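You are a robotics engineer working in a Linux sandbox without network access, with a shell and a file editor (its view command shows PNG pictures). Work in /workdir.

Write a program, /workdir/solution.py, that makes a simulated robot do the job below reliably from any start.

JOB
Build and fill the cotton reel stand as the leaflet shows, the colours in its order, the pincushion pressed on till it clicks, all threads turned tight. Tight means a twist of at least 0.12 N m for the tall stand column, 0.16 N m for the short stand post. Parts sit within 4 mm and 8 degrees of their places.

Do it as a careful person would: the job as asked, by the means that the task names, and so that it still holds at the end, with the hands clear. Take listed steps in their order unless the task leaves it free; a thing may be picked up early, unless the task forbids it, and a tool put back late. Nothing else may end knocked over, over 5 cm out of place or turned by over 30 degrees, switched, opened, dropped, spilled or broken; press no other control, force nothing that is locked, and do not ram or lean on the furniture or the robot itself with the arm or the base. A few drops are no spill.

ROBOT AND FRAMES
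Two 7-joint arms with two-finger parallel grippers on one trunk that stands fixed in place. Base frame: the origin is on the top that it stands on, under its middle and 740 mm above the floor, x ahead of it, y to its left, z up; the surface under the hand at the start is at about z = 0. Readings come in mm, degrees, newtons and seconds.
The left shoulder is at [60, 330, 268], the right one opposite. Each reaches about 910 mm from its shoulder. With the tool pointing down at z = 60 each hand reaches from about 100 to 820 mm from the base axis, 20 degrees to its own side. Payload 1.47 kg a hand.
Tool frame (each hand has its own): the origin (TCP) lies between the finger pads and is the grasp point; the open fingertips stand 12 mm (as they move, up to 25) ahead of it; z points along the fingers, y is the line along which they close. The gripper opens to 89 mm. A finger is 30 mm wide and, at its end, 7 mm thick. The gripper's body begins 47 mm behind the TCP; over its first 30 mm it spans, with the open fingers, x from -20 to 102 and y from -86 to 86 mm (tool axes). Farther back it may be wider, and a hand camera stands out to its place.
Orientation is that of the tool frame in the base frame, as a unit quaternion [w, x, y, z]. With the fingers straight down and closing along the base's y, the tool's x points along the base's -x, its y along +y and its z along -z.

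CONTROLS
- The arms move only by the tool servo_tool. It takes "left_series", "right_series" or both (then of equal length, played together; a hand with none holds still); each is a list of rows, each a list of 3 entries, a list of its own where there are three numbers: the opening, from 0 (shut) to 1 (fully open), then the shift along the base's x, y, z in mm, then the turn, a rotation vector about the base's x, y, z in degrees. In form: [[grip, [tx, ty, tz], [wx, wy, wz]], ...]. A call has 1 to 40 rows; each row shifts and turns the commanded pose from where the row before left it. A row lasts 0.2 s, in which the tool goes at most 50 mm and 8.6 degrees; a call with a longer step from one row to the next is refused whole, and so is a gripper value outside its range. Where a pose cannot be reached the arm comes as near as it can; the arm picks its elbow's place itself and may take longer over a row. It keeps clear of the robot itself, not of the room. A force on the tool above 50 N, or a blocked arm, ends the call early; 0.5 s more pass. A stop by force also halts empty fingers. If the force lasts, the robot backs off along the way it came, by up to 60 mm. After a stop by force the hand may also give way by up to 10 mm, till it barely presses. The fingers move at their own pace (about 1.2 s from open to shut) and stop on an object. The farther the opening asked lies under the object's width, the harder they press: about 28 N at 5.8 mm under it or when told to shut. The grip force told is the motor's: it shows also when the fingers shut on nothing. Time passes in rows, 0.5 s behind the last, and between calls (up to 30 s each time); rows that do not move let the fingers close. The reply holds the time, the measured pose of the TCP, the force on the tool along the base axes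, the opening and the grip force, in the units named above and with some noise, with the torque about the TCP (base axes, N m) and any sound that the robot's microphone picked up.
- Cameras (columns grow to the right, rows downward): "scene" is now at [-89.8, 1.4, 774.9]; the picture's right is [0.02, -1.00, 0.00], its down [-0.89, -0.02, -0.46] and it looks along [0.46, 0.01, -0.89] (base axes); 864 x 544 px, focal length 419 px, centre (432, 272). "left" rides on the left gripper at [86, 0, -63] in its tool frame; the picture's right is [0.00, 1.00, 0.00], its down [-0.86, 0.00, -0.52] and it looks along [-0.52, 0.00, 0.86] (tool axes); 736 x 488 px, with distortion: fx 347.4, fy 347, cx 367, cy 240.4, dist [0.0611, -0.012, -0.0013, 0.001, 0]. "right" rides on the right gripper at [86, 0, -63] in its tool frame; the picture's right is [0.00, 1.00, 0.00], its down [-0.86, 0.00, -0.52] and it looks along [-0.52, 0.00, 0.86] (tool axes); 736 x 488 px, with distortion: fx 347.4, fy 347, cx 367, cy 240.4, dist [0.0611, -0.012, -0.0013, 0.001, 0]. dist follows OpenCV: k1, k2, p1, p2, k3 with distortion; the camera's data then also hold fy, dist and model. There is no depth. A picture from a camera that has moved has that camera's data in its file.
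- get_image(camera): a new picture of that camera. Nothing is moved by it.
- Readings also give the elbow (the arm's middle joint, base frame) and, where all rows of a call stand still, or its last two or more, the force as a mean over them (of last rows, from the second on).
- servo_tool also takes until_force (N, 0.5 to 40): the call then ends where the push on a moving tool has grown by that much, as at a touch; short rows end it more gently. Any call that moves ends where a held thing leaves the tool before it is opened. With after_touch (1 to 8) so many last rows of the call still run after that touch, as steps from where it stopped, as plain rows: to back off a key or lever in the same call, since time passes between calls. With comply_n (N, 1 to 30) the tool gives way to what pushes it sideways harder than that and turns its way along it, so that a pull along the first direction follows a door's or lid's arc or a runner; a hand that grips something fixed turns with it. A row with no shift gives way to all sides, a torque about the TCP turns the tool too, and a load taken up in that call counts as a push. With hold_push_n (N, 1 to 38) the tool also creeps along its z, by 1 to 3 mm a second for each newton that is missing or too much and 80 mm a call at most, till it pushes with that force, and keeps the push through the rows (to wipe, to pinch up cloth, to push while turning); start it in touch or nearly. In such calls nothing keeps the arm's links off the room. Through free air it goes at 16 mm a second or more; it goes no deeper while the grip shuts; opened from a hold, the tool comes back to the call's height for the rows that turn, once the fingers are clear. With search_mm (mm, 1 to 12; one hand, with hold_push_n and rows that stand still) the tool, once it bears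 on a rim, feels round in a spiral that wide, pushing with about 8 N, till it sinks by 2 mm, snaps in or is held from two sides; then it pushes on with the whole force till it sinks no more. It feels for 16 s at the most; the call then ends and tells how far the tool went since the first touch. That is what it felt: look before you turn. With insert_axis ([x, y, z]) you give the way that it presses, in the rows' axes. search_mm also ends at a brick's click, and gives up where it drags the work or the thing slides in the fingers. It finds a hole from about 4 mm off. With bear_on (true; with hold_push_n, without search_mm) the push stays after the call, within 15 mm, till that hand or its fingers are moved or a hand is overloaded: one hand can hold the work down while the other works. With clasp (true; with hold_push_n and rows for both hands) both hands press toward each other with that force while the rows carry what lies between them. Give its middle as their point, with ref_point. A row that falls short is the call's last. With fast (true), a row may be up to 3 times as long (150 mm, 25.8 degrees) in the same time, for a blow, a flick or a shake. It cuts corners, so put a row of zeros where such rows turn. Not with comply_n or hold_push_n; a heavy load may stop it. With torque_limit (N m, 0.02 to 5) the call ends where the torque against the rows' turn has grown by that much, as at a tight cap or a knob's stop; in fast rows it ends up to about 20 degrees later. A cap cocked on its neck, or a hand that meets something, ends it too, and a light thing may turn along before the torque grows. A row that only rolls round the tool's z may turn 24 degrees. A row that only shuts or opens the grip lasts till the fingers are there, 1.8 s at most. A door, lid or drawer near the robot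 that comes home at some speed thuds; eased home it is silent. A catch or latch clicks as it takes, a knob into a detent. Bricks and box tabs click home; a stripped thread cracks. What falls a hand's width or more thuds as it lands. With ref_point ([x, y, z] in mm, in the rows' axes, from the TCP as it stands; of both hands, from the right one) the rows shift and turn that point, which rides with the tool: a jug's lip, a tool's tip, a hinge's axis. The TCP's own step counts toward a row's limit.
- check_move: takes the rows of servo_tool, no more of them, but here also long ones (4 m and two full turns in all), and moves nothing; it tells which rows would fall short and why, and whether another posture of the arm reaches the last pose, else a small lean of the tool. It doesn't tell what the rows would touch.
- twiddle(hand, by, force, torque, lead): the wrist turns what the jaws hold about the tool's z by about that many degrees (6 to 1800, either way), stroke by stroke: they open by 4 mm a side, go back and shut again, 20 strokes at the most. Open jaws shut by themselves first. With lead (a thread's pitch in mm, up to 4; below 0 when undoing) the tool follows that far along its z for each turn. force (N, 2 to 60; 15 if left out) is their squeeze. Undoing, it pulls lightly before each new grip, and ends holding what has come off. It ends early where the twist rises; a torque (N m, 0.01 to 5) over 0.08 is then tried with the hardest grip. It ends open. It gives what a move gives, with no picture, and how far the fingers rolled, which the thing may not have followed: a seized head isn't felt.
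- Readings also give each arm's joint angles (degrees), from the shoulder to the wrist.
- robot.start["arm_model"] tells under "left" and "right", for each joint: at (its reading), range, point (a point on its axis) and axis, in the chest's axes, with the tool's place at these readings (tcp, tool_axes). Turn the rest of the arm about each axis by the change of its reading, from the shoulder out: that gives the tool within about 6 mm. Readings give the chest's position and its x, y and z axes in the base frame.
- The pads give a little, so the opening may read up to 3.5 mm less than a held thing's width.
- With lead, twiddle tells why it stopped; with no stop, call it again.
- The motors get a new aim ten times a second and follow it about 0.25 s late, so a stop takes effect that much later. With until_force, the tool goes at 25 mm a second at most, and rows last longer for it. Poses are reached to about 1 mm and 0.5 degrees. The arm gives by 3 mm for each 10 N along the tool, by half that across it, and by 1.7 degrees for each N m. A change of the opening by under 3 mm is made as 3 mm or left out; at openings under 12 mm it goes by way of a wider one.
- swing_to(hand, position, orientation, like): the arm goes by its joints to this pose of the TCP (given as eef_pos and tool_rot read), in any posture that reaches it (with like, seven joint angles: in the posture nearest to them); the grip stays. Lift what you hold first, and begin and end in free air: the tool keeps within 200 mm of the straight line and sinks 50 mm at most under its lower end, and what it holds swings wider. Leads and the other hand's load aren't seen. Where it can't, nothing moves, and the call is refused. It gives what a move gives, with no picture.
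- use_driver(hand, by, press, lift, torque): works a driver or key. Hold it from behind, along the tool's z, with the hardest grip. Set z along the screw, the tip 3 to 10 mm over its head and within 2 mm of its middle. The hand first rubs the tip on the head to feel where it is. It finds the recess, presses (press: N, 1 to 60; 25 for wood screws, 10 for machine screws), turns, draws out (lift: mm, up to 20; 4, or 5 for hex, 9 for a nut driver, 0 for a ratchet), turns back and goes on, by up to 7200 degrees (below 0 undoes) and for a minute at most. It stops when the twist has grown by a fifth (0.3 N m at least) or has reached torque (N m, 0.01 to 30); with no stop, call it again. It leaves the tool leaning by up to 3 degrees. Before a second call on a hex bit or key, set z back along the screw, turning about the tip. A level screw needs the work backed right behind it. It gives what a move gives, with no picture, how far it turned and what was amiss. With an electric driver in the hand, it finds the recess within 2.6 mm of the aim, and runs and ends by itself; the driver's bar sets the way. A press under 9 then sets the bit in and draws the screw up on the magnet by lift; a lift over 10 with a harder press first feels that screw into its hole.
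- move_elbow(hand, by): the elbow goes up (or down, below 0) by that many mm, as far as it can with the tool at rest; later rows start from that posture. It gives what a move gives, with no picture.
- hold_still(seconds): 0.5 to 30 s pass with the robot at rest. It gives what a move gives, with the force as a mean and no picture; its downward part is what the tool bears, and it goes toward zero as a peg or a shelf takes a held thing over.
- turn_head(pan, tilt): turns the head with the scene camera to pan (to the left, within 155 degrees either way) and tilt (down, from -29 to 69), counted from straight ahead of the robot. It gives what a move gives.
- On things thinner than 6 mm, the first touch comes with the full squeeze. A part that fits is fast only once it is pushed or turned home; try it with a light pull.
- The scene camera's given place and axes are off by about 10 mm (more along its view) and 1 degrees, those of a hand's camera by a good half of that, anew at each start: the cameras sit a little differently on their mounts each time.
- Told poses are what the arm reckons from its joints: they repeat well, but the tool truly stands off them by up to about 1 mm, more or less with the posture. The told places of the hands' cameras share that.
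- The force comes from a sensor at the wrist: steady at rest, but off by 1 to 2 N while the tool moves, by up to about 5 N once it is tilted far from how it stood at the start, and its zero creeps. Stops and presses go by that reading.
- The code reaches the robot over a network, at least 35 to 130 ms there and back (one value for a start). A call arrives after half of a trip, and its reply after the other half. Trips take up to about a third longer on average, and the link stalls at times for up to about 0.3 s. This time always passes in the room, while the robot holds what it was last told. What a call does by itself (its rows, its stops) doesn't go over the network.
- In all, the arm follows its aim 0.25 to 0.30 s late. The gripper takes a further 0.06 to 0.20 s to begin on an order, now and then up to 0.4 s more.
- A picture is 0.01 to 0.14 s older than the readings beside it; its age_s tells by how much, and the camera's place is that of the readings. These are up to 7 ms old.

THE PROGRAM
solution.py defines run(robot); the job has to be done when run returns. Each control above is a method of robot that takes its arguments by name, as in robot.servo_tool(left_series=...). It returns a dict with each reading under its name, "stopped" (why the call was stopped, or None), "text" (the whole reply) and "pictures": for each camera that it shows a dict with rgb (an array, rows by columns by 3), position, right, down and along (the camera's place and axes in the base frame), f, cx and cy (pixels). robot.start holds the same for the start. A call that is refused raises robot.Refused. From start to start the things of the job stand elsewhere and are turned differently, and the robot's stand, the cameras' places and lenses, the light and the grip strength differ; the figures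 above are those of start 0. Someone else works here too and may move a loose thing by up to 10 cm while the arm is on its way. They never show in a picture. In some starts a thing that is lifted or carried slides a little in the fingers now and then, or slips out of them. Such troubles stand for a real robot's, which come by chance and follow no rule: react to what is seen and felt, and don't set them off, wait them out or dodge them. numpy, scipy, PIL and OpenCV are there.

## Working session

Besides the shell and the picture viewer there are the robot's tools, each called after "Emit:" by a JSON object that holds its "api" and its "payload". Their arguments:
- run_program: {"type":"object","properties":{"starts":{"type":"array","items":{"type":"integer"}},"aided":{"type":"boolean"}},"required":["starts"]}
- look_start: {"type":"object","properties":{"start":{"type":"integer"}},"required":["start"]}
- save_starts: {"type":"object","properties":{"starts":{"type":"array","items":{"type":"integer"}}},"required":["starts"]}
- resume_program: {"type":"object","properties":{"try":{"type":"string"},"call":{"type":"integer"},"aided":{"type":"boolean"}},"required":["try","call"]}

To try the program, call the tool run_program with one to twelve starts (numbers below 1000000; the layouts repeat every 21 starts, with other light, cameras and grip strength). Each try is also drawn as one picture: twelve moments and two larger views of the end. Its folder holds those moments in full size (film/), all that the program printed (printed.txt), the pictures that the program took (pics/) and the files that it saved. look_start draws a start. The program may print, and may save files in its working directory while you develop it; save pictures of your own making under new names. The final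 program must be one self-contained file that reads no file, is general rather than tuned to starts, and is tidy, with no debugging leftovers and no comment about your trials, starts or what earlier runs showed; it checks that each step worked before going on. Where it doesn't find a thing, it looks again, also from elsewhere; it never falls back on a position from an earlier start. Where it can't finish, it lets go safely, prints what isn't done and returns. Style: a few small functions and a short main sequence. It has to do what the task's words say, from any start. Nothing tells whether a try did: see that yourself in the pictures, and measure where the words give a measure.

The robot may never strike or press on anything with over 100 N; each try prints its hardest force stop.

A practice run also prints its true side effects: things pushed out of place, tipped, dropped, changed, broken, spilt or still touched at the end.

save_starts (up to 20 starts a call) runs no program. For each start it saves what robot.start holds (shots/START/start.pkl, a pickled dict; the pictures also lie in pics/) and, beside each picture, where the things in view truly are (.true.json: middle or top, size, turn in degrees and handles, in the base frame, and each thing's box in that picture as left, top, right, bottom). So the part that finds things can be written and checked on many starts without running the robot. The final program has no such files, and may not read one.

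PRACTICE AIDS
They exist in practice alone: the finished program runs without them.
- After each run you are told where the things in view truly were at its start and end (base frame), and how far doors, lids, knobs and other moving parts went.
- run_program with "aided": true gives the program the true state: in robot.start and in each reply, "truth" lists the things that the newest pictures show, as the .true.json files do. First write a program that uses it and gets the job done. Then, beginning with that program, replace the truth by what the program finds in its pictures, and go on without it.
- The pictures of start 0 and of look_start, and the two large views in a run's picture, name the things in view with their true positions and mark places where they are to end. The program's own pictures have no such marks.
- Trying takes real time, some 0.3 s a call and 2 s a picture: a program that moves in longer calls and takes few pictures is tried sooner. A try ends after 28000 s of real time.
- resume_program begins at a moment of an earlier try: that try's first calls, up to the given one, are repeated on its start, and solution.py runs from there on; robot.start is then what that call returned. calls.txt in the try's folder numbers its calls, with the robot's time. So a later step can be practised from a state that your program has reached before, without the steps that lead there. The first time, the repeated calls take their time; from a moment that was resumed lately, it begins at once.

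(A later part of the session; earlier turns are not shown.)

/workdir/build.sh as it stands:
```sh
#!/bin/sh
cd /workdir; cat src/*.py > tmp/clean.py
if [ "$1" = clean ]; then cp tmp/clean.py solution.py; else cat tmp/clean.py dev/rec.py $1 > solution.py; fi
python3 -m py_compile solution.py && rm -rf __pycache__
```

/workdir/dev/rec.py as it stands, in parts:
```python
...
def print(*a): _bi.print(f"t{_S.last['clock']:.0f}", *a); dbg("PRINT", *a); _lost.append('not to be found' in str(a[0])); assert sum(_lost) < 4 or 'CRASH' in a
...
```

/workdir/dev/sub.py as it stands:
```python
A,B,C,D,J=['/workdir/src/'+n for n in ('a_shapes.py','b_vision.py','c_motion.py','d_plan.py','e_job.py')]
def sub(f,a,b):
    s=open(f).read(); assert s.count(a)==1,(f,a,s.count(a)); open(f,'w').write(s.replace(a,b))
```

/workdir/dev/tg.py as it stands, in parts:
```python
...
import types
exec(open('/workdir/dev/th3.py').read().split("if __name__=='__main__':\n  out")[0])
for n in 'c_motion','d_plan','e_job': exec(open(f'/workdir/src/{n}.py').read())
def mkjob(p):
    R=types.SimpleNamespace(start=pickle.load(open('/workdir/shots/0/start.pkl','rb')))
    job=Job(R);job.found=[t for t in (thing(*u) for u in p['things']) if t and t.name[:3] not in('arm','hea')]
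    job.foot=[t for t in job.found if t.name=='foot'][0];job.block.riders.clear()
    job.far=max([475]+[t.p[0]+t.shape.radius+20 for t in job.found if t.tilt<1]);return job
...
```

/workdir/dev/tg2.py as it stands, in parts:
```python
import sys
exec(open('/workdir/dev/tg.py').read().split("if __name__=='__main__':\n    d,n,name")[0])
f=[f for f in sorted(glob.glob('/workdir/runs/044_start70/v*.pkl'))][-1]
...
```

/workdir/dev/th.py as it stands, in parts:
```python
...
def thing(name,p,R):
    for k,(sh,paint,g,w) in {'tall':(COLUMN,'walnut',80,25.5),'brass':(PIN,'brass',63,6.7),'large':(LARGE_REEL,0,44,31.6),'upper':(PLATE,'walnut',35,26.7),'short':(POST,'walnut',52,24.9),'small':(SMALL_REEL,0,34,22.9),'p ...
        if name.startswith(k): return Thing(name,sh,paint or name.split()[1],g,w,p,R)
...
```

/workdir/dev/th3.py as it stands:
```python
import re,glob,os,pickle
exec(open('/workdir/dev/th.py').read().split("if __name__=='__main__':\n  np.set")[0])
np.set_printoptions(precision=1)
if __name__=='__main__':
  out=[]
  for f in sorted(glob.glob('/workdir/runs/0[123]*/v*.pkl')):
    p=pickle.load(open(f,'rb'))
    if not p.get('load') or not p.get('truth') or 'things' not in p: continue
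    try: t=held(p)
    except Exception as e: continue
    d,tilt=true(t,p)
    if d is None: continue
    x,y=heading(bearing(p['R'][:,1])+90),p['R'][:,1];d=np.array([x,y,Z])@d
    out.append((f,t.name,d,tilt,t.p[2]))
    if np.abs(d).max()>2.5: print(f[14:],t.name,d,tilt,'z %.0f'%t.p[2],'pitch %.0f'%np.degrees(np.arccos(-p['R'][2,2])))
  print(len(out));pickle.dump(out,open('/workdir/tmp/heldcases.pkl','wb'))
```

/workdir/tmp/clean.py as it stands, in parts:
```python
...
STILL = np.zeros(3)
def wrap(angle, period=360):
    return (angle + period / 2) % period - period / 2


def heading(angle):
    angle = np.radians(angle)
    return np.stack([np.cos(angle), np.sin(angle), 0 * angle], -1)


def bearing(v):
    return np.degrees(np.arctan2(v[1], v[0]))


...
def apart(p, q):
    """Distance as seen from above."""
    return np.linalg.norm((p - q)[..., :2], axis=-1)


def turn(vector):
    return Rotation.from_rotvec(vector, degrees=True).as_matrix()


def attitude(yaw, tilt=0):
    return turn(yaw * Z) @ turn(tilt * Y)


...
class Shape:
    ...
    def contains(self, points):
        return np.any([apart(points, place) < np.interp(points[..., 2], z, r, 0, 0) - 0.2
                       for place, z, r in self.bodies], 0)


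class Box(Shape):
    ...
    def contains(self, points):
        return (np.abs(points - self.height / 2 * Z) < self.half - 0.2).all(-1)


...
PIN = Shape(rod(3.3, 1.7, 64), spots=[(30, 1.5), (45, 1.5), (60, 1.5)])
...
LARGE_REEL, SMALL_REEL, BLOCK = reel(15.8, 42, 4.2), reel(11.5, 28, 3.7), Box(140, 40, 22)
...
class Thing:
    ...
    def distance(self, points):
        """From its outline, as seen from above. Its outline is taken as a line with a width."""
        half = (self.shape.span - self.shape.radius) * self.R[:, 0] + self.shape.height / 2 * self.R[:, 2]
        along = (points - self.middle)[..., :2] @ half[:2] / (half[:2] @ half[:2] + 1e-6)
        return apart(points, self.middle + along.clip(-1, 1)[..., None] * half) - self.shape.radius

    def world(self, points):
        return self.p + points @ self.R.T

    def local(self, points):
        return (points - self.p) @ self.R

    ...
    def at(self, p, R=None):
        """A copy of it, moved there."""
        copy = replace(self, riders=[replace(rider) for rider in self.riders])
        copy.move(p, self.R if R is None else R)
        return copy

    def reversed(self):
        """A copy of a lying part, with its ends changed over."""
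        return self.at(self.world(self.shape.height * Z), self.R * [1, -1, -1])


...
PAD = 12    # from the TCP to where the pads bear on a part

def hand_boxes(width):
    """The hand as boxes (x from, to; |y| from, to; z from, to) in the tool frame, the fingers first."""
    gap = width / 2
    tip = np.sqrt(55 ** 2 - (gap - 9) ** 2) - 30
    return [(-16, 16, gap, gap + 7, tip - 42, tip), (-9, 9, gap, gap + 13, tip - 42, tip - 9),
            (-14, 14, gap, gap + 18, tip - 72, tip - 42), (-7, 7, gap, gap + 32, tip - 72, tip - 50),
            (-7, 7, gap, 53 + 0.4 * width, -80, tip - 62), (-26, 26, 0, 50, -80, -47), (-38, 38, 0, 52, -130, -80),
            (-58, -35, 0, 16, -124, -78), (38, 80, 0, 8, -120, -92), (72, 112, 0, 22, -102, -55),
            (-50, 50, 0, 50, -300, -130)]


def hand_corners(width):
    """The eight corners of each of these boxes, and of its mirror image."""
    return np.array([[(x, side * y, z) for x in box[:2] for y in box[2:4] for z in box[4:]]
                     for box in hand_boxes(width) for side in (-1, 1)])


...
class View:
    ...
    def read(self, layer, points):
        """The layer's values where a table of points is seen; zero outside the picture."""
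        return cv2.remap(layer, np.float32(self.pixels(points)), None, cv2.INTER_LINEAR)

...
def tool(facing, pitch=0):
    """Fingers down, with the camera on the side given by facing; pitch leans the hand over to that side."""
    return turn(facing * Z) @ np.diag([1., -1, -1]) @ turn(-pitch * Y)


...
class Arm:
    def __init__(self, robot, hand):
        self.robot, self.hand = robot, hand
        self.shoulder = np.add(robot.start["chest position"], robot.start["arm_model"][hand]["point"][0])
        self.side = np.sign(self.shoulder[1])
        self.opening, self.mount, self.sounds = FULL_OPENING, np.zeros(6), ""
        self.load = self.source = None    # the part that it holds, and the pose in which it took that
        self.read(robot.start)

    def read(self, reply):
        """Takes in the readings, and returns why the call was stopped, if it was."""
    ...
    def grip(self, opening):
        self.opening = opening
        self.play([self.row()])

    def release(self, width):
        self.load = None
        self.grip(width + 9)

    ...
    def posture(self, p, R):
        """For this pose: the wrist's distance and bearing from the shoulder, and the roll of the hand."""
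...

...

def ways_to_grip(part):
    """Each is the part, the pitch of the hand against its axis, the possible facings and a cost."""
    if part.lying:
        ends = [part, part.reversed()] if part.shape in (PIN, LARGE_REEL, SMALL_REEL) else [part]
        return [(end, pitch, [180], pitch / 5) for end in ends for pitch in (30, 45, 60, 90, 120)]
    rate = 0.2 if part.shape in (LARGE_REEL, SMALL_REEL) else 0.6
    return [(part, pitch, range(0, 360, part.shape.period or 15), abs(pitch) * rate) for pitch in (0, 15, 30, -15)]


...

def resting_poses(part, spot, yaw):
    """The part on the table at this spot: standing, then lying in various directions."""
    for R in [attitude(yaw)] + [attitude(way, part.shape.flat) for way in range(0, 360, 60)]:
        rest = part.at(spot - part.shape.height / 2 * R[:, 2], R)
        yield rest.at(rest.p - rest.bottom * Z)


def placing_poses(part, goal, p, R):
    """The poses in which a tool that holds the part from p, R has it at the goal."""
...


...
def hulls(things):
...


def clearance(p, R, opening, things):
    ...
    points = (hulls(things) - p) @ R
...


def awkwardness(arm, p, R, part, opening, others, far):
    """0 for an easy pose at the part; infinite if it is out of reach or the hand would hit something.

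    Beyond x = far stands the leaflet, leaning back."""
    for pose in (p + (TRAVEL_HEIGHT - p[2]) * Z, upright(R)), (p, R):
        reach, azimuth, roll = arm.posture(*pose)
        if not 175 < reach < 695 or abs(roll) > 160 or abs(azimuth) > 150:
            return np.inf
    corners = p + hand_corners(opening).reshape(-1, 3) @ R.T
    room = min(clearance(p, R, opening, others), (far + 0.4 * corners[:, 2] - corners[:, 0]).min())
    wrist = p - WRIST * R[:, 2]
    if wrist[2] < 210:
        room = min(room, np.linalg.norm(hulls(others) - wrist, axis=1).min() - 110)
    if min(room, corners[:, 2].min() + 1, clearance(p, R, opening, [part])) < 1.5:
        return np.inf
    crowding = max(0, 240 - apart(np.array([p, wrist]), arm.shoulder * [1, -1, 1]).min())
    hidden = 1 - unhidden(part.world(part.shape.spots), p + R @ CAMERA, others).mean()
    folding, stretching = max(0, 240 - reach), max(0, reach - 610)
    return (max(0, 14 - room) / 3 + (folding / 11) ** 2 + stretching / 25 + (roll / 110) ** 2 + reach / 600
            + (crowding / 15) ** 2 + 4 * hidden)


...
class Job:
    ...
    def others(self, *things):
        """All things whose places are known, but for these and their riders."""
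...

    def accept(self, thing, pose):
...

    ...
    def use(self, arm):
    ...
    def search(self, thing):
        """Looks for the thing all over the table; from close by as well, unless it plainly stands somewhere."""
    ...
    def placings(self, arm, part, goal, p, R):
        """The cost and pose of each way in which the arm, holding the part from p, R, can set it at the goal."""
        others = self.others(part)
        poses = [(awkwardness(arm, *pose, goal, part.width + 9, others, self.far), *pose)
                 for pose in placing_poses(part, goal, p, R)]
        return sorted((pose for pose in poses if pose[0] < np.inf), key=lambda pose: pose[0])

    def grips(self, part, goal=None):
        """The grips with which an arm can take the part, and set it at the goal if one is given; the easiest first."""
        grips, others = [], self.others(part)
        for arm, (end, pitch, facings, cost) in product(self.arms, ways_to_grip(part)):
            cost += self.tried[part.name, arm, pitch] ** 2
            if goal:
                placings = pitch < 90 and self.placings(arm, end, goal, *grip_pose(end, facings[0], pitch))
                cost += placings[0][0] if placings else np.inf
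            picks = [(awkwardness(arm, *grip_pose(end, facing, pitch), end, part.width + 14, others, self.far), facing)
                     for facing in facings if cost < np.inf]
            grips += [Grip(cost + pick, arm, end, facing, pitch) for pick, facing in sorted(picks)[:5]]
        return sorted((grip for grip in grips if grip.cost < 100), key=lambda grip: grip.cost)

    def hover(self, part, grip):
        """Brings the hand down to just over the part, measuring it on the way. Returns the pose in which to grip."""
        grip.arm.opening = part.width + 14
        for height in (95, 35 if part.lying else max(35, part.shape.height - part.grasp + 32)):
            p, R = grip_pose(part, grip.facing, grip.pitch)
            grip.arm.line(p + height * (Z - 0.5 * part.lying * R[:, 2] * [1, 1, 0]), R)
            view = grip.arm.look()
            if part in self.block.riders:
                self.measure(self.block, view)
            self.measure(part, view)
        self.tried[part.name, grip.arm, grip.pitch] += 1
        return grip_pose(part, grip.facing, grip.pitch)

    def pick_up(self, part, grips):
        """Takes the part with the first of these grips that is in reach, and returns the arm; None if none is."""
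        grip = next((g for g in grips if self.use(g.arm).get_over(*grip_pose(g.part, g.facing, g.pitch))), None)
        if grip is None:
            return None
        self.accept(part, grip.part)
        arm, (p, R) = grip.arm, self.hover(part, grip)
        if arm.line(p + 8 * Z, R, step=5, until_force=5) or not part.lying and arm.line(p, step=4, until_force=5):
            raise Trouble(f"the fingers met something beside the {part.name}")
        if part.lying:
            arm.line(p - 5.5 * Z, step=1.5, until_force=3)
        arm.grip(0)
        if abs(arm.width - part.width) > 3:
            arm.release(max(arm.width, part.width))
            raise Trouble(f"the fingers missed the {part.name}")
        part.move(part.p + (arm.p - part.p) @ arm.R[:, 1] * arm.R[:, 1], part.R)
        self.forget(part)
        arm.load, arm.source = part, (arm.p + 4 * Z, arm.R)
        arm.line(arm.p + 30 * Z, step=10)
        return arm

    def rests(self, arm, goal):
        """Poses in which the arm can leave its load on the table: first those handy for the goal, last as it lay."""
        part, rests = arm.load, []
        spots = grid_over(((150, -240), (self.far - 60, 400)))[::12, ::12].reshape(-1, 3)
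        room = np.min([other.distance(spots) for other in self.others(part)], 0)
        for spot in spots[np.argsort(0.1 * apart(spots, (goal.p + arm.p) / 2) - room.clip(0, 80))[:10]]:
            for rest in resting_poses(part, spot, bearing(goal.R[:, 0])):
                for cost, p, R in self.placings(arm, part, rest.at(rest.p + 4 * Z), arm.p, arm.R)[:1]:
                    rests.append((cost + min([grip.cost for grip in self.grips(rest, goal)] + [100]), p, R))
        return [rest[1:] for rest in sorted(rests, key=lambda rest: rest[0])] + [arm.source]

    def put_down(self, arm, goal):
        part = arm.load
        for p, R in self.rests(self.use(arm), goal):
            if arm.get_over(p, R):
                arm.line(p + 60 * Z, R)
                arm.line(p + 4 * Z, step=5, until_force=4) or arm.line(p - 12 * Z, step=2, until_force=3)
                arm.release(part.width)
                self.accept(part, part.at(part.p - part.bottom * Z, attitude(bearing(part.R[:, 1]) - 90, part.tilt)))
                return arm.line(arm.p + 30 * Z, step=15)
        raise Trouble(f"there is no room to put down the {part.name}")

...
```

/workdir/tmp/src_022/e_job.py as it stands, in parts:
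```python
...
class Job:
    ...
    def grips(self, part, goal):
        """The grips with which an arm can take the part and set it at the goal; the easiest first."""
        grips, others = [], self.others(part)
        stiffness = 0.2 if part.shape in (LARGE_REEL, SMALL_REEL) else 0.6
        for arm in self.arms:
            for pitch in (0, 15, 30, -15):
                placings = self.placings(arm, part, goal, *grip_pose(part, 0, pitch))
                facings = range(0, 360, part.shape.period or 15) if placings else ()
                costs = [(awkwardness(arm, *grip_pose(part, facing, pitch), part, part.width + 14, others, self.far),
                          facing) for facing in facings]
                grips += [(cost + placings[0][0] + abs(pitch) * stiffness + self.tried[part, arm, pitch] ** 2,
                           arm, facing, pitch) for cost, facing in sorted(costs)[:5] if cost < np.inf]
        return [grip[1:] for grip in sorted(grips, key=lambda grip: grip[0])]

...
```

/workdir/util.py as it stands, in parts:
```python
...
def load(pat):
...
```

```bash
cd /workdir && python3 - <<'E'
import glob,json,pickle,numpy as np
L={}
for f in glob.glob('runs/*/truths.pkl'):
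    s=int(f.split('start')[1].split('/')[0])
    if s%21 in L: continue
    fh=open(f,'rb');T={}
    try:
        for _ in range(40):
            n,name,c,tr=pickle.load(fh)
            for u in tr: T.setdefault((u['name'],tuple(np.round(np.array(u['centre'])/30))),u)
    except EOFError: pass
    lf=[u for u in T.values() if 'leaflet' in u['name']];ft=[u for u in T.values() if 'foot' in u['name']]
    if lf and ft: L[s%21]=(lf[0],ft[0],max(u['centre'][0] for u in T.values() if any(k in u['name'] for k in('reel ','cotton','plate','post','column','cush')) and 'leaflet' not in u['name']), sorted({u['name'] for u in T.values()}))
for k in sorted(L): l,f,m,names=L[k]; print(k,l['centre'],l.get('size'),l['yaw'],l.get('tilt'),'foot',f['centre'][:2],'maxpart',m)
print(L[0][0]); print(sorted({n for v in L.values() for n in v[3]}))
E
```

```text
0 [620.0, -92.0, 133.0] [420.0, 193.0, 265.0] -86.0 0 foot [271.0, -18.0] maxpart 474.0
1 [637.0, -27.0, 133.0] [420.0, 193.0, 265.0] -92.0 0 foot [272.0, -3.0] maxpart 478.0
2 [639.0, 248.0, 133.0] [420.0, 193.0, 265.0] -89.0 0 foot [232.0, 290.0] maxpart 498.0
3 [645.0, -155.0, 133.0] [420.0, 193.0, 265.0] -90.0 0 foot [278.0, -120.0] maxpart 468.0
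4 [638.0, -16.0, 133.0] [420.0, 193.0, 265.0] -89.0 0 foot [277.0, -10.0] maxpart 444.0
5 [643.0, -122.0, 133.0] [420.0, 193.0, 265.0] -90.0 0 foot [303.0, -129.0] maxpart 444.0
6 [630.0, -105.0, 133.0] [420.0, 193.0, 265.0] -95.0 0 foot [261.0, -18.0] maxpart 476.0
7 [596.0, 46.0, 133.0] [420.0, 193.0, 265.0] -91.0 0 foot [241.0, 34.0] maxpart 443.0
9 [651.0, -20.0, 133.0] [420.0, 193.0, 265.0] -90.0 0 foot [153.0, -15.0] maxpart 500.0
10 [640.0, 87.0, 133.0] [420.0, 193.0, 265.0] -87.0 0 foot [316.0, 53.0] maxpart 493.0
11 [640.0, -32.0, 133.0] [420.0, 193.0, 265.0] -89.0 0 foot [292.0, -7.0] maxpart 510.0
12 [632.0, -15.0, 133.0] [420.0, 193.0, 265.0] -87.0 0 foot [253.0, -92.0] maxpart 493.0
13 [642.0, -20.0, 133.0] [420.0, 193.0, 265.0] -90.0 0 foot [280.0, -31.0] maxpart 447.0
14 [639.0, 59.0, 133.0] [420.0, 193.0, 265.0] -88.0 0 foot [270.0, -30.0] maxpart 488.0
15 [642.0, 80.0, 133.0] [420.0, 193.0, 265.0] -90.0 0 foot [287.0, 39.0] maxpart 493.0
16 [594.0, 152.0, 133.0] [420.0, 193.0, 265.0] -88.0 0 foot [228.0, 130.0] maxpart 410.0
17 [633.0, -113.0, 133.0] [420.0, 193.0, 265.0] -89.0 0 foot [221.0, -32.0] maxpart 480.0
18 [653.0, 6.0, 133.0] [420.0, 193.0, 265.0] -90.0 0 foot [210.0, 93.0] maxpart 492.0
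19 [641.0, -53.0, 133.0] [420.0, 193.0, 265.0] -87.0 0 foot [180.0, -12.0] maxpart 489.0
{'name': 'reel stand leaflet', 'centre': [620.0, -92.0, 133.0], 'size': [420.0, 193.0, 265.0], 'yaw': -86.0, 'tilt': 0, 'foot_top_z': [0.0, 265.0]}
['basket floor board', 'basket slat', 'brass reel pin', 'eye disc', 'handled basket rim', 'iron stand foot', 'large cotton reel', 'owl back board', 'pin block', 'pincushion', 'reel stand leaflet', 'short stand post', 'small cotton reel', 'tall stand column', 'upper tier plate']
```

```bash
cd /workdir && python3 - <<'E'
import pickle,numpy as np,cv2,glob
from PIL import Image
fs=sorted(glob.glob('runs/047_start79/v*.pkl'))
print([f[-11:-4] for f in fs[:8]],[f[-11:-4] for f in fs[-12:]])
def im(f): return cv2.imdecode(np.frombuffer(pickle.load(open(f,'rb'))['png'],np.uint8),1)
sel=[fs[0],fs[1],fs[2],fs[4],fs[-9],fs[-7]]
ims=[cv2.resize(im(f),None,fx=.66,fy=.66,interpolation=cv2.INTER_AREA) for f in sel]
Image.fromarray(np.vstack([np.hstack(ims[:3]),np.hstack(ims[3:])])).save('tmp/s79.png')
E
```

```text
['v0006_l', 'v0009_l', 'v0012_l', 'v0018_r', 'v0021_r', 'v0024_r', 'v0028_r', 'v0031_r'] ['v0276_r', 'v0279_r', 'v0282_r', 'v0290_l', 'v0293_l', 'v0296_l', 'v0299_l', 'v0302_l', 'v0305_l', 'v0308_l', 'v0313_l', 'v0316_l']
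```

View /workdir/tmp/s79.png

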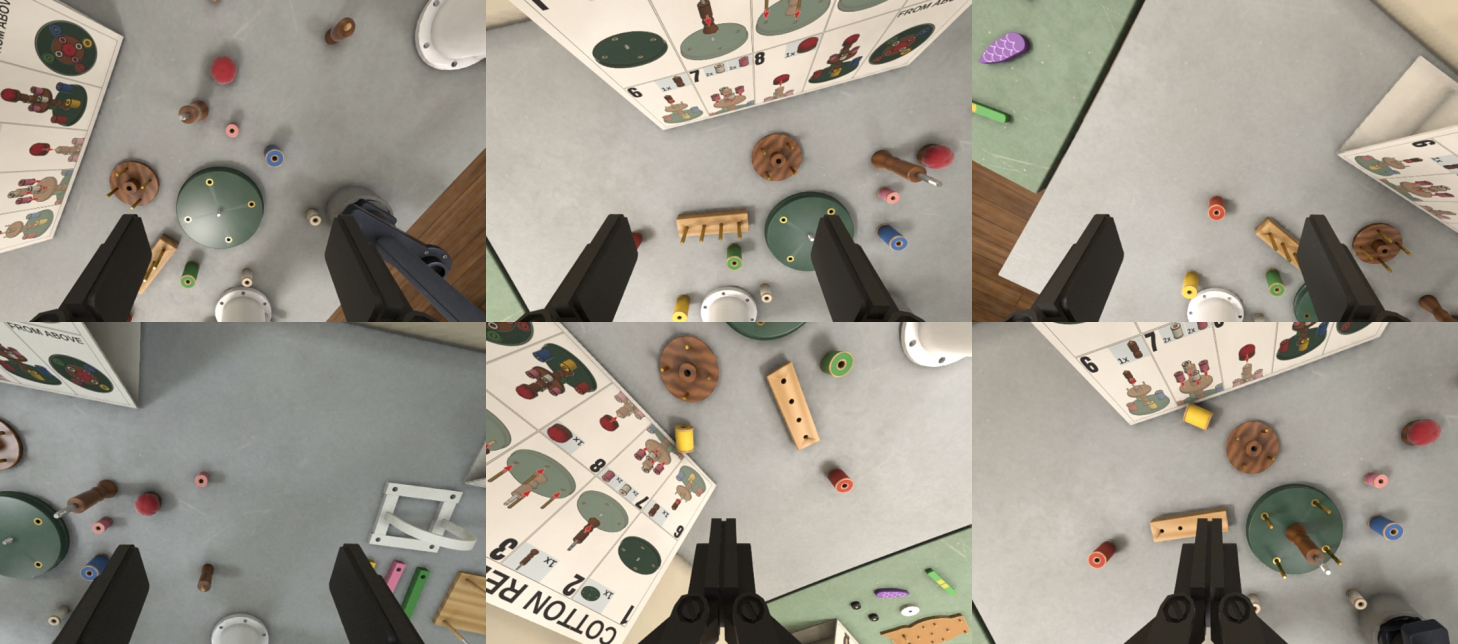

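```bash
cd /workdir && python3 - <<'E'
import glob,re
seen=set();starts=set()
for d in sorted(glob.glob('runs/0[1-4]*')):
    try: L=open(d+'/log.txt').read().split('\n')
    except: continue
    if any(l.startswith('SURVEY') for l in L): starts.add(d)
    for i,l in enumerate(L):
        if l.startswith('PRINT') and 'slipped' in l:
            name=l[10:l.index(' slipped')]
            last=[x for x in L[:i] if 'left the tool' in x or 'thud' in x][-1:] or ['']
            m=re.search(r'(servo|swing) . \[([^\]]*)\]',last[0])
            nxt=[x for x in L[i:i+400] if (x.startswith('   fallen '+name) or x.startswith('   detect '+name))]
            g=[x for x in L[i:i+600] if x.startswith('   grip ')][:1]
            end=[x for x in L if x.startswith('PRINT')][-1][6:22]
            print(d[5:],name[:17].ljust(17),m and (m[1]+' '+' '.join(m[2].split())),'->',g and g[0][g[0].index('tilt'):],'|',end)
print(len(starts))
E
```

```text
021_start56 upper tier plate  servo 444.4 -22.3 260.1 -> [] | the stand is bui
022_start52 upper tier plate  swing 412.5 151.4 300.2 -> [] | the stand is bui
022_start52 upper tier plate  servo 434.7 185.6 65.5 -> [] | the stand is bui
022_start52 small white reel  servo 154.5 22.8 64.3 -> [] | the stand is bui
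028_start21 brass pin 3       swing 316.1 154.6 281.9 -> tilt 68 dir 78 [324.8 200.6   9.3] | GAVE UP brass pi
032_start25 small pink reel 1 swing 140.3 -164.1 315.7 -> [] | GAVE UP small pi
040_start51 tall stand column swing 371.5 59.9 301.5 -> tilt 0 dir 0 [426.5 109.   61. ] | not done: small 
040_start51 upper tier plate  servo 403.2 -174.3 65.5 -> tilt 0 dir 0 [ 401.6 -174.5   21. ] | not done: small 
040_start51 small pink reel 1 swing 263.1 -98.4 301.8 -> tilt 90 dir -156 [445.6   2.9  11.5] | not done: small 
042_start67 large green reel  swing 213.8 114.5 323.8 -> tilt 90 dir -47 [139.9 189.   15.8] | the stand is bui
044_start70 large red reel    servo 54.1 224.3 297. -> [] | not done: large 
045_start70 large red reel    servo 66.6 166.9 296.3 -> tilt 0 dir 0 [ 81.6 156.2  21. ] | the stand is bui
045_start70 small white reel  servo 442.7 -150.5 64.1 -> tilt 90 dir -164 [ 427.3 -153.7   11.5] | the stand is bui
047_start79 large yellow reel swing 381.7 182. 305.6 -> tilt 0 dir 0 [395.  166.9  21. ] | not done: large 
047_start81 large green reel  servo 472.8 95.2 84.6 -> tilt 0 dir 0 [464.1 100.1  21. ] | the stand is bui
70
```

```bash
cd /workdir && python3 - <<'E'
exec(open('dev/sub.py').read())
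sub(D,'''    Beyond x = far stands the leaflet, leaning back."""
''','''    Beyond x = far, or just behind a part that has rolled farther, stands the leaflet, leaning back."""
''')
sub(D,'''    room = min(clearance(p, R, opening, others), (far + 0.4 * corners[:, 2] - corners[:, 0]).min())
''','''    far = max(far, hulls([part])[:, 0].max())
    room = min(clearance(p, R, opening, others), (far + 0.4 * corners[:, 2] - corners[:, 0]).min())
''')
E
python3 dev/tg.py 047_start79 308 "large yellow reel" 471.3 241.5 15.8 90 -130 v | cut -c1-170 | head -14
```

```text
[] 0.5807478427886963
[('l', 45, -130, 13)] 0.5807852745056152
[('upper tie', array([395., 167.,  21.]))] 475
l 30 -130 [391. -46.  96.] [496. -15.  65.] clear 0 upper tier plate far -9 z 6.5 self 7.0 inf
l 45 -130 [377. -39.  89.] [499. -14.  64.] clear 9 upper tier plate far -15 z 6.9 self 7.0 3.681506595243067
l 60 -130 [378. -30.  80.] [450. -30.  80.] clear 28 upper tier plate far -21 z 7.2 self 7.1 inf
l 90 -130 [421. -12.  62.] [505. -12.  62.] clear 45 upper tier plate far -51 z 7.4 self 7.2 inf
l 120 -130 [503.   2.  48.] [558.   2.  48.] clear 50 head pole far -99 z -8.8 self 7.0 inf
l 30 50 [ 583.    9. -139.] [ 514.   -9. -121.] clear 50 head pole far -177 z 6.5 self 7.0 inf
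l 45 50 [ 540.    6. -136.] [ 511.  -10. -120.] clear 50 head pole far -120 z 6.9 self 7.0 inf
l 60 50 [ 497.    1. -131.] [ 554.    1. -131.] clear 47 upper tier plate far -61 z 7.2 self 7.1 inf
l 90 50 [ 421.  -12. -118.] [ 505.  -12. -118.] clear 44 upper tier plate far -28 z 7.4 self 7.2 inf
l 120 50 [378. -31. -99.] [449. -31. -99.] clear 0 upper tier plate far -22 z -8.8 self 7.0 inf
r 30 -130 [481.  56.  -6.] [735.  54.  -4.] clear 0 upper tier plate far -9 z 6.5 self 7.0 inf
```

```bash
cd /workdir && cp -r src tmp/src_047 && python3 - <<'E'
exec(open('dev/sub.py').read())
sub(A,'''def hand_boxes(width):
    """The hand as boxes (x from, to; |y| from, to; z from, to) in the tool frame, the fingers first."""
    gap = width / 2
    tip = np.sqrt(55 ** 2 - (gap - 9) ** 2) - 30
''','''def fingertip(width):
    """How far the fingertips stand ahead of the TCP at this opening."""
    return np.sqrt(55 ** 2 - (width / 2 - 9) ** 2) - 30


def hand_boxes(width):
    """The hand as boxes (x from, to; |y| from, to; z from, to) in the tool frame, the fingers first."""
    gap, tip = width / 2, fingertip(width)
''')
s=open(D).read()
a=s.index('def ways_to_grip');b=s.index('def resting_poses')
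s=s[:a]+'''def ways_to_grip(part, direct):
    """Each is the part, a pitch of the hand, its possible facings and a cost. With a direct grip it can be fitted.

    At a facing of 180 the fingers close across a lying part, at 90 and 270 on its ends."""
    if not part.lying:
        rate = 0.2 if part.shape in (LARGE_REEL, SMALL_REEL) else 0.6
        return [(part, pitch, range(0, 360, part.shape.period or 15), abs(pitch) * rate) for pitch in (0, 15, 30, -15)]
    ends = [part, part.reversed()] if part.shape in (PIN, LARGE_REEL, SMALL_REEL) else [part]
    across = [(end, pitch, [180], 18 + pitch / 5) for pitch in (-60, -45, -30, 0, 30) for end in ends]
    endways = [(part, pitch, [90, 270], 30) for pitch in (0, -45, -60) if len(ends) > 1]
    return across[:3 * len(ends)] if direct else across + endways


def breadth(part, R):
    """The part's width between the fingers of a tool that is turned like this."""
    return part.shape.height if abs(part.R[:, 2] @ R[:, 1]) > 0.7 else part.width


def grip_pose(part, facing, pitch):
    """The tool's pose for this grip. At any pitch the fingertips stay as far from a standing part's underside.

    A lying part is taken with the lower corners of the fingertips, which then feel for what it lies on."""
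    frame, lean = part.R @ turn(-90 * part.lying * Y), np.radians(pitch)
    R = frame @ tool(facing, pitch)
    if not part.lying:
        height = part.grasp - PAD + 13 * (np.cos(lean) - 1) + 16 * abs(np.sin(lean))
        return part.world(height * Z) - PAD * R[:, 2], R
    if facing == 180:
        back = part.grasp - 13 - part.shape.height / 2 if pitch else 16
    else:
        back = 0 if pitch else 0.35 * part.width
    corner = part.middle - frame @ (back * heading(facing) + (0.4 * part.width - 2.5) * Z)
    return corner - R @ [-16, 0, fingertip(breadth(part, R))], R


'''+s[b:]
open(D,'w').write(s)
sub(D,'def awkwardness(arm, p, R, part, opening, others, far):','def awkwardness(arm, p, R, part, slack, others, far):')
sub(D,'''    corners = p + hand_corners(opening).reshape(-1, 3) @ R.T
    far = max(far, hulls([part])[:, 0].max())
''','''    opening, far = breadth(part, R) + slack, max(far, hulls([part])[:, 0].max())
    corners = p + hand_corners(opening).reshape(-1, 3) @ R.T
''')
sub(J,'goal, part.width + 9, others, self.far), *pose)\n                 for pose in placing_poses(part, goal, p, R)]','goal, 9, others, self.far), *pose)\n                 for pose in placing_poses(part, goal, p, R)]')
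sub(J,'ways_to_grip(part)):','ways_to_grip(part, direct=bool(goal))):')
sub(J,'placings = pitch < 90 and self.placings','placings = self.placings')
sub(J,'end, part.width + 14, others','end, 14, others')
sub(J,'''        grip.arm.opening = part.width + 14
        for height in (95, 35 if part.lying else max(35, part.shape.height - part.grasp + 32)):
            p, R = grip_pose(part, grip.facing, grip.pitch)
''','''        for height in (95, 35 if part.lying else max(35, part.shape.height - part.grasp + 32)):
            p, R = grip_pose(part, grip.facing, grip.pitch)
            grip.arm.opening = breadth(part, R) + 14
''')
sub(J,'''        if abs(arm.width - part.width) > 3:
            arm.release(max(arm.width, part.width))
''','''        if abs(arm.width - breadth(part, R)) > 3:
            arm.release(max(arm.width, breadth(part, R)))
''')
sub(J,'(arm.p - part.p) @ arm.R[:, 1] * arm.R[:, 1]','(arm.p - part.middle) @ arm.R[:, 1] * arm.R[:, 1]')
sub(J,'arm.load, arm.source = part, (arm.p + 4 * Z, arm.R)','arm.load, arm.source = part, (part.at(part.p), arm.p + 4 * Z, arm.R)')
sub(J,'''"""Poses in which the arm can leave its load on the table: first those handy for the goal, last as it lay."""''','''"""How the load can be left on the table, with the tool's pose: first handy for the goal, last as it lay."""''')
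sub(J,'+ [100]), p, R))','+ [100]), rest, p, R))')
sub(J,'for p, R in self.rests(self.use(arm), goal):','for rest, p, R in self.rests(self.use(arm), goal):')
sub(J,'''                arm.release(part.width)
                self.accept(part, part.at(part.p - part.bottom * Z, attitude(bearing(part.R[:, 1]) - 90, part.tilt)))
''','''                arm.release(breadth(part, R))
                self.accept(part, rest)
''')
sub(C,"# the part that it holds, and the pose in which it took that","# the part that it holds; how that lay, and the pose in which it was taken")
E
./build.sh && awk 'length>120' tmp/clean.py; sed -n 1,25p dev/th3.py
cat > dev/mc.py <<'E'
"""Monte Carlo: dropped parts roll till they stop or hit something; can a hand get at them?  mc.py SRCDIR N"""
import sys,types,multiprocessing as mp
SRC=sys.argv[1]
exec(open('/workdir/dev/tg.py').read().split("if __name__=='__main__':\n    d,n,name")[0].replace("/workdir/src/{n}",SRC+"/{n}"))
LEAF={0:620,1:637,2:639,3:645,4:638,5:643,6:630,7:596,8:640,9:651,10:640,11:640,12:632,13:642,14:639,15:642,16:594,17:633,18:653,19:641}
scenes=[]
for d in sorted(glob.glob('/workdir/runs/04[247]_*')):
    for f in sorted(glob.glob(d+'/v*.pkl')): scenes.append(f)
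def one(seed):
    rg=np.random.default_rng(seed)
    while True:
        f=scenes[rg.integers(len(scenes))];p=pickle.load(open(f,'rb'))
        if p.get('load') and any(k in p['load'][0] for k in('reel','pin ')): break
    name=p['load'][0];job=mkjob(p);job.found=[o for o in job.found if o.name!=name]
    first=pickle.load(open(sorted(glob.glob(f[:-11]+'v*.pkl'))[21],'rb'))
    src=[P for n,P,R in first['things'] if n==name][0]
    job.far=max([475]+[P[0]+36 for n,P,R in first['things'] if 'reel' in n or 'post' in n])
    edge=LEAF[int(f.split('start')[1].split('/')[0])%21]-96
    t=thing(name,STILL,np.eye(3));O=job.others(t)
    low=[o for o in O]
    def pose(c,dr):
        u=thing(name,STILL,attitude(dr,90));return u.at(np.array([c[0],c[1],u.shape.radius])-u.middle)
    def hit(u):
        H=hulls([u])
        if H[:,0].max()>edge: return 'leaflet',90.
        for o in low:
            if apart(o.p,u.middle)<160 and o.shape.contains(o.local(H)).any():
                return o.name.split()[0] if not o.grasp else 'part', bearing(o.R[:,0]) if o.shape is BLOCK else bearing(u.middle-o.p)+90
    for _ in range(50):
        k=max(0,rg.uniform(-.5,1));c=src*(1-k)+k*job.foot.p+rg.normal(0,20,3);way=rg.uniform(0,360);dr=way+90
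        if not hit(pose(c,dr)): break
    else: return None
    kind='free'
    for _ in range(int(rg.exponential(55 if 'pin ' in name else 110)/1.5)):
        h=hit(pose(c+1.5*heading(way),dr))
        if h:
            kind=h[0]
            if rg.random()<.5:
                dr=h[1]+rg.normal(0,8);c=c-20*heading(way)
                for _ in range(60):
                    if hit(pose(c+1*heading(way),dr)): break
                    c=c+heading(way)
            break
        c=c+1.5*heading(way)
        if c[0]<-60 or abs(c[1]-job.foot.p[1])>520: return name.split()[0],'off',0,c.round()
    u=pose(c,dr);job.found.append(u)
    if job.grips(u): return name.split()[0],kind,1,c.round()
    job.found=[o for o in job.found if o is u or not(o.grasp and o.distance(u.middle)<70 and apart(o.p,job.foot.p)>90)]
    return name.split()[0],kind,2*bool(job.grips(u)),c.round(),round(wrap(dr,180))
if __name__=='__main__':
    with mp.Pool(8) as P: out=[r for r in P.map(one,range(int(sys.argv[2])),4) if r]
    from collections import Counter
    for kind in sorted({r[1] for r in out}): 
        R=[r for r in out if r[1]==kind];print(kind,len(R),'direct',sum(r[2]==1 for r in R),'after clearing',sum(r[2]==2 for r in R),'FAIL',dict(Counter(r[0] for r in R if not r[2])))
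    print('fail',sum(not r[2] for r in out),'of',len(out))
    if len(sys.argv)>3: print([(r[0][0],r[1][:4],*r[3][:2].astype(int).tolist(),*r[4:]) for r in out if not r[2] and r[1]!='off'])
E
nproc; time python3 dev/mc.py /workdir/src 400 v
```

```text
import re,glob,os,pickle
exec(open('/workdir/dev/th.py').read().split("if __name__=='__main__':\n  np.set")[0])
np.set_printoptions(precision=1)
if __name__=='__main__':
  out=[]
  for f in sorted(glob.glob('/workdir/runs/0[123]*/v*.pkl')):
    p=pickle.load(open(f,'rb'))
    if not p.get('load') or not p.get('truth') or 'things' not in p: continue
    try: t=held(p)
    except Exception as e: continue
    d,tilt=true(t,p)
    if d is None: continue
    x,y=heading(bearing(p['R'][:,1])+90),p['R'][:,1];d=np.array([x,y,Z])@d
    out.append((f,t.name,d,tilt,t.p[2]))
    if np.abs(d).max()>2.5: print(f[14:],t.name,d,tilt,'z %.0f'%t.p[2],'pitch %.0f'%np.degrees(np.arccos(-p['R'][2,2])))
  print(len(out));pickle.dump(out,open('/workdir/tmp/heldcases.pkl','wb'))
2
arm 9 direct 5 after clearing 0 FAIL {'large': 3, 'small': 1}
foot 53 direct 42 after clearing 2 FAIL {'small': 4, 'brass': 3, 'large': 2}
free 235 direct 229 after clearing 3 FAIL {'brass': 2, 'large': 1}
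head 3 direct 0 after clearing 0 FAIL {'large': 1, 'small': 2}
leaflet 14 direct 10 after clearing 0 FAIL {'small': 2, 'brass': 2}
part 29 direct 26 after clearing 2 FAIL {'brass': 1}
pin 57 direct 42 after clearing 1 FAIL {'brass': 13, 'large': 1}
fail 38 of 400
[('b', 'pin', 310, 261, 87), ('b', 'pin', 362, 79, 59), ('s', 'foot', 184, -36, -77), ('l', 'head', 39, -67, -72), ('b', 'foot', 323, -30, 4), ('s', 'foot', 198, -120, 41), ('l', 'pin', 321, 171, 56), ('b', 'free', 506, -10, -79), ('b', 'pin', 408, 231, 68), ('b', 'pin', 353, 101, 50), ('b', 'pin', 344, 100, -86), ('s', 'leaf', 529, 41, -64), ('s', 'foot', 217, 29, -53), ('l', 'arm', 89, -260, -19), ('s', 'foot', 240, -127, 51), ('b', 'pin', 334, 171, -45), ('b', 'foot', 248, 136, -34), ('b', 'pin', 331, 74, 72), ('b', 'pin', 337, 244, 89), ('s', 'head', 69, -14, 55), ('l', 'foot', 233, 127, 5), ('b', 'pin', 464, 222, -82), ('s', 'arm', 77, -253, -88), ('l', 'arm', 122, 281, 64), ('b', 'pin', 324, 204, 63), ('b', 'pin', 339, 311, 83), ('b', 'part', 270, 469, 83), ('b', 'pin', 331, 170, 14), ('l', 'foot', 159, -27, 9), ('b', 'leaf', 490, 225, 81), ('s', 'head', 39, -54, 34), ('l', 'arm', 123, 285, 64), ('b', 'pin', 357, 190, -85), ('s', 'leaf', 526, 309, -67), ('l', 'free', 314, 152, -30), ('b', 'free', 490, 125, -46), ('b', 'leaf', 509, 272, 84), ('b', 'foot', 371, 91, -35)]
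real	0m20.051s
user	0m37.307s
sys	0m1.790s
```

```bash
cd /workdir && python3 dev/mc.py /workdir/tmp/src_046 400; cat > dev/mc2.py <<'E'
import sys
sys.argv=['x','/workdir/src']+sys.argv[1:]
s=open('/workdir/dev/mc.py').read().split("if __name__=='__main__':\n    with mp")[0]
s=s.replace("    return name.split()[0],kind,2*bool(job.grips(u))","    global LAST;LAST=job,u\n    return name.split()[0],kind,2*bool(job.grips(u))")
exec(s)
want=sys.argv[2].split(',')
for seed in range(400):
    r=one(seed)
    if r and not r[2] and r[1]!='off' and r[0][0]+r[1][:4] in want:
        job,t=LAST;O=job.others(t);print(r,'foot',job.foot.p.round(),len(job.foot.riders),'block',[(o.p.round(),round(bearing(o.R[:,0]))) for o in O if o.shape is BLOCK])
        rows=[]
        for end,pitch,fs,c in ways_to_grip(t,False):
          for fa in fs:
            p,R=grip_pose(end,fa,pitch);op=breadth(t,R)+14;co=p+hand_corners(op).reshape(-1,3)@R.T
            near=min(O,key=lambda o:clearance(p,R,op,[o]));far=max(job.far,hulls([t])[:,0].max())
            m=min(clearance(p,R,op,O),(far+.4*co[:,2]-co[:,0]).min(),co[:,2].min()+1)
            rows.append((m,f"{fa}/{pitch} cl {clearance(p,R,op,O):.1f} {near.name[:9]} far {(far+.4*co[:,2]-co[:,0]).min():.1f} z {co[:,2].min():.1f} "+' '.join(str(np.round(a.posture(p,R)).astype(int))+f'{awkwardness(a,p,R,end,14,O,job.far):.0f}' for a in job.arms)))
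        for m,x in sorted(rows,key=lambda r:-r[0])[:2]: print('     ',x)
E
python3 dev/mc2.py lfree,bfree,sfoot,lfoot,lpin,sleaf,larm | cut -c1-200
```

```text
arm 9 direct 4 after clearing 0 FAIL {'large': 4, 'small': 1}
foot 53 direct 11 after clearing 1 FAIL {'small': 17, 'large': 12, 'brass': 12}
free 235 direct 200 after clearing 9 FAIL {'brass': 11, 'small': 7, 'large': 8}
head 3 direct 0 after clearing 0 FAIL {'large': 1, 'small': 2}
leaflet 14 direct 1 after clearing 1 FAIL {'large': 5, 'small': 5, 'brass': 2}
part 29 direct 11 after clearing 17 FAIL {'brass': 1}
pin 57 direct 24 after clearing 0 FAIL {'brass': 25, 'large': 8}
fail 121 of 400
('small', 'foot', 0, array([184., -36.,  -7.]), -77) foot [278.  -9.   0.] 0 block [(array([358., 200.,  -0.]), 84)]
      270/0 cl 1.3 upper tie far 285.4 z 5.9 [386 -73 -95]inf [314  68 124]inf
      180/-60 cl 0.0 foot far 234.3 z 5.2 [631 -74 176]inf [219  20  83]inf
('small', 'foot', 0, array([ 198., -120.,    3.]), 41) foot [ 303. -130.    0.] 0 block [(array([362.,  62.,   0.]), 67)]
      180/-60 cl 0.0 foot far 72.9 z 5.2 [449 -43 -96]inf [494  49 172]inf
      180/-60 cl 0.0 arm base  far 272.1 z 5.2 [615 -94 134]inf [133 125 -84]inf
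('large', 'pin', 0, array([321., 171.,   1.]), 56) foot [220. -31.   0.] 0 block [(array([364., 169.,   0.]), 76)]
      180/-60 cl 0.0 pin block far 36.7 z 6.3 [ 411    5 -129]inf [809  61 176]inf
      180/-60 cl 0.0 tall stan far 178.3 z 6.3 [396 -70 126]inf [349  67 -11]inf
('brass', 'free', 0, array([506., -10.,   5.]), -79) foot [ 302. -129.    0.] 0 block [(array([362.,  62.,   0.]), 67)]
      90/0 cl 50.0 head pole far 0.7 z 7.0 [ 552  -38 -131]inf [536  36 155]inf
      270/-60 cl 0.0 brass pin far 0.9 z 5.1 [461 -59  70]inf [377  51 -40]inf
('small', 'leaflet', 0, array([529.,  41.,   3.]), -64) foot [287.  40.   0.] 0 block [(array([488., 223.,   0.]), -84)]
      270/-60 cl 8.0 upper tie far 3.6 z 5.4 [483 -56  82]inf [396  46 -20]inf
      90/0 cl 50.0 head pole far -0.9 z 5.9 [ 546  -32 -122]inf [590  39 167]inf
('small', 'foot', 0, array([217.,  29., -25.]), -53) foot [316.  53.   0.] 0 block [(array([357., 253.,  -0.]), 75)]
      270/-60 cl 4.1 foot far 297.3 z 5.4 [454 -93 131]inf [249  96 -59]inf
      180/-60 cl 0.0 arm base  far 299.6 z 5.2 [162 -83  30]inf [ 557   89 -141]inf
('large', 'arm', 0, array([  89., -260.,    2.]), -19) foot [151. -15.   0.] 0 block [(array([384., 148.,   0.]), -85)]
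      180/-60 cl 0.0 arm base  far 445.5 z 6.3 [ 562 -111   92]inf [ 269  143 -162]inf
      180/-60 cl 0.0 arm base  far 193.3 z 6.3 [ 721  -69 -129]inf [278  -1 163]inf
('small', 'foot', 0, array([ 240., -127.,    6.]), 51) foot [281. -33.   0.] 0 block [(array([347., 225.,   0.]), -86)]
      180/-60 cl 0.0 arm base  far 222.0 z 5.2 [652 -87 138]inf [120  29  22]inf
      180/-60 cl 0.0 foot far 60.8 z 5.2 [441 -40 -88]inf [ 518   50 -178]inf
('large', 'foot', 0, array([233., 127.,   8.]), 5) foot [317.  54.   0.] 0 block [(array([357., 253.,  -0.]), 75)]
      180/-45 cl 5.7 large red far 293.7 z 6.6 [229 -94 100]inf [444  92 -87]inf
      180/-60 cl 4.3 head pole far 302.5 z 6.3 [ 259 -106  111]inf [454  98 -93]inf
('large', 'arm', 0, array([122., 281.,  -4.]), 64) foot [280. -33.   0.] 0 block [(array([347., 225.,   0.]), -86)]
      90/-60 cl 16.5 arm base  far 119.5 z 6.7 [ 325  -29 -177]inf [586  63  91]100
      90/-45 cl 0.8 arm base  far 188.3 z 7.1 [ 265  -30 -176]inf [579  67  87]inf
('large', 'foot', 0, array([159., -27.,  -1.]), 9) foot [251. -92.   0.] 0 block [(array([411., 192.,   0.]), -82)]
      270/-60 cl 3.3 foot far 320.5 z 6.7 [186 -64 -17]inf [ 542   83 -164]inf
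      180/-60 cl 0.0 foot far 112.1 z 6.3 [ 476  -44 -127]inf [489  46 143]inf
('large', 'arm', 0, array([123., 285., -23.]), 64) foot [180. -12.   0.] 0 block [(array([418., 192.,   0.]), 54)]
      90/-45 cl 0.6 arm base  far 237.7 z 7.1 [ 264  -29 -177]inf [584  67  87]inf
      180/-60 cl 0.0 arm base  far 278.0 z 6.3 [ 262   45 -161]inf [852  79 165]inf
('small', 'leaflet', 0, array([526., 309.,  43.]), -67) foot [232. 291.   0.] 0 block [(array([273., 541.,   0.]), -91)]
      270/-60 cl 7.2 upper tie far 4.2 z 5.4 [302 -23  47]inf [617  65 -42]inf
      90/0 cl 50.0 head pole far -0.3 z 5.9 [ 459   -3 -154]inf [784  54 149]inf
('large', 'free', 0, array([314., 152., -16.]), -30) foot [271. -18.   0.] 0 block [(array([359., 172.,   0.]), -82)]
      180/-45 cl 1.6 arm base  far 147.9 z 6.6 [135 -43  13]inf [ 587   81 -111]inf
      180/-60 cl 0.0 arm base  far 155.7 z 6.3 [137 -51  21]inf [ 613   85 -115]inf
('brass', 'free', 0, array([490., 125.,   3.]), -46) foot [287.  39.   0.] 0 block [(array([488., 223.,   0.]), -84)]
      180/-60 cl 0.0 pin block far 25.0 z 3.0 [284  -6 -39]inf [ 691   68 -113]inf
      180/-45 cl 0.0 pin block far 18.3 z 2.9 [304 -12 -33]inf [ 667   64 -110]inf
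```

```bash
cd /workdir && python3 - <<'E'
exec(open('dev/sub.py').read())
s=open(D).read()
a=s.index('def ways_to_grip');b=s.index('def resting_poses')
s=s[:a]+'''def ways_to_grip(part, direct):
    """Each is the part, a pitch of the hand, its possible facings and a cost. With a direct grip it can be fitted.

    At a facing of 0 or 180 the fingers close across a lying part, at 90 on its ends."""
    if not part.lying:
        rate = 0.2 if part.shape in (LARGE_REEL, SMALL_REEL) else 0.6
        return [(part, pitch, range(0, 360, part.shape.period or 15), abs(pitch) * rate) for pitch in (0, 15, 30, -15)]
    ends = [part, part.reversed()] if part.shape in (PIN, LARGE_REEL, SMALL_REEL) else [part]
    ways = [(end, pitch, [180], 18 + pitch / 5) for end in ends for pitch in (-60, -45, -30)]
    facings = [0, 180, 90] if len(ends) > 1 else [0, 180]
    return ways if direct else ways + [(end, pitch, facings, 25) for end in ends for pitch in (0, -20, -40, -60)]


def breadth(part, R):
    """The part's width between the fingers of a tool that is turned like this."""
    return part.shape.height if abs(part.R[:, 2] @ R[:, 1]) > 0.7 else part.width


def grip_pose(part, facing, pitch):
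    """The tool's pose for this grip. At any pitch the fingertips stay as far from a standing part's underside.

    A lying part is taken with the lower corners of the fingertips, which then feel for what it lies on."""
    frame, lean = part.R @ turn(-90 * part.lying * Y), np.radians(pitch)
    R = frame @ tool(facing, pitch)
    if not part.lying:
        height = part.grasp - PAD + 13 * (np.cos(lean) - 1) + 16 * abs(np.sin(lean))
        return part.world(height * Z) - PAD * R[:, 2], R
    along, aside = (part.grasp - 13, 0) if facing != 90 else (part.shape.height / 2, -0.35 * np.cos(lean) ** 4)
    corner = part.p + frame @ [along, aside * part.width, 2.5 - 0.4 * part.width]
    return corner - R @ [-16, 0, fingertip(breadth(part, R))], R


'''+s[b:]
open(D,'w').write(s)
E
python3 dev/mc.py /workdir/src 400 v; python3 dev/mc2.py bpin,bfoot,lpin,bleaf | cut -c1-150 | grep -v "^   " | head -20
```

```text
arm 9 direct 5 after clearing 0 FAIL {'large': 3, 'small': 1}
foot 53 direct 50 after clearing 1 FAIL {'small': 2}
free 235 direct 232 after clearing 1 FAIL {'brass': 2}
head 3 direct 0 after clearing 0 FAIL {'large': 1, 'small': 2}
leaflet 14 direct 10 after clearing 1 FAIL {'small': 2, 'brass': 1}
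part 29 direct 29 after clearing 0 FAIL {}
pin 57 direct 47 after clearing 1 FAIL {'brass': 8, 'large': 1}
fail 23 of 400
[('b', 'pin', 310, 261, 87), ('s', 'foot', 184, -36, -77), ('l', 'head', 39, -67, -72), ('l', 'pin', 321, 171, 56), ('b', 'free', 506, -10, -79), ('b', 'pin', 353, 101, 50), ('s', 'leaf', 529, 41, -64), ('s', 'foot', 217, 29, -53), ('l', 'arm', 89, -260, -19), ('b', 'pin', 334, 171, -45), ('b', 'pin', 331, 74, 72), ('b', 'pin', 337, 244, 89), ('s', 'head', 69, -14, 55), ('b', 'pin', 464, 222, -82), ('s', 'arm', 77, -253, -88), ('l', 'arm', 122, 281, 64), ('b', 'pin', 339, 311, 83), ('s', 'head', 39, -54, 34), ('l', 'arm', 123, 285, 64), ('b', 'pin', 357, 190, -85), ('s', 'leaf', 526, 309, -67), ('b', 'free', 490, 125, -46), ('b', 'leaf', 509, 272, 84)]
('brass', 'pin', 0, array([310., 261.,  -2.]), 87) foot [228. 129.   0.] 0 block [(array([290., 313.,   0.]), 83)]
('large', 'pin', 0, array([321., 171.,   1.]), 56) foot [220. -31.   0.] 0 block [(array([364., 169.,   0.]), 76)]
('brass', 'pin', 0, array([353., 101.,  -3.]), 50) foot [293.  -8.   0.] 0 block [(array([361., 167.,   0.]), 61)]
('brass', 'pin', 0, array([334., 171.,  37.]), -45) foot [317.  52.  -0.] 0 block [(array([357., 253.,   0.]), 75)]
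('brass', 'pin', 0, array([331.,  74.,   0.]), 72) foot [293.  -7.   0.] 0 block [(array([361., 167.,  -0.]), 61)]
('brass', 'pin', 0, array([337., 244.,  -3.]), 89) foot [210.  92.   0.] 0 block [(array([361., 214.,   0.]), -90)]
('brass', 'pin', 0, array([464., 222., -17.]), -82) foot [287.  39.   0.] 0 block [(array([488., 223.,   0.]), -84)]
('brass', 'pin', 0, array([339., 311.,  25.]), 83) foot [317.  52.  -0.] 0 block [(array([357., 253.,   0.]), 75)]
('brass', 'pin', 0, array([357., 190.,  25.]), -85) foot [271.  -3.   0.] 0 block [(array([383., 170.,  -0.]), -90)]
('brass', 'leaflet', 0, array([509., 272.,  -5.]), 84) foot [287.  39.   0.] 0 block [(array([488., 223.,   0.]), -84)]
```

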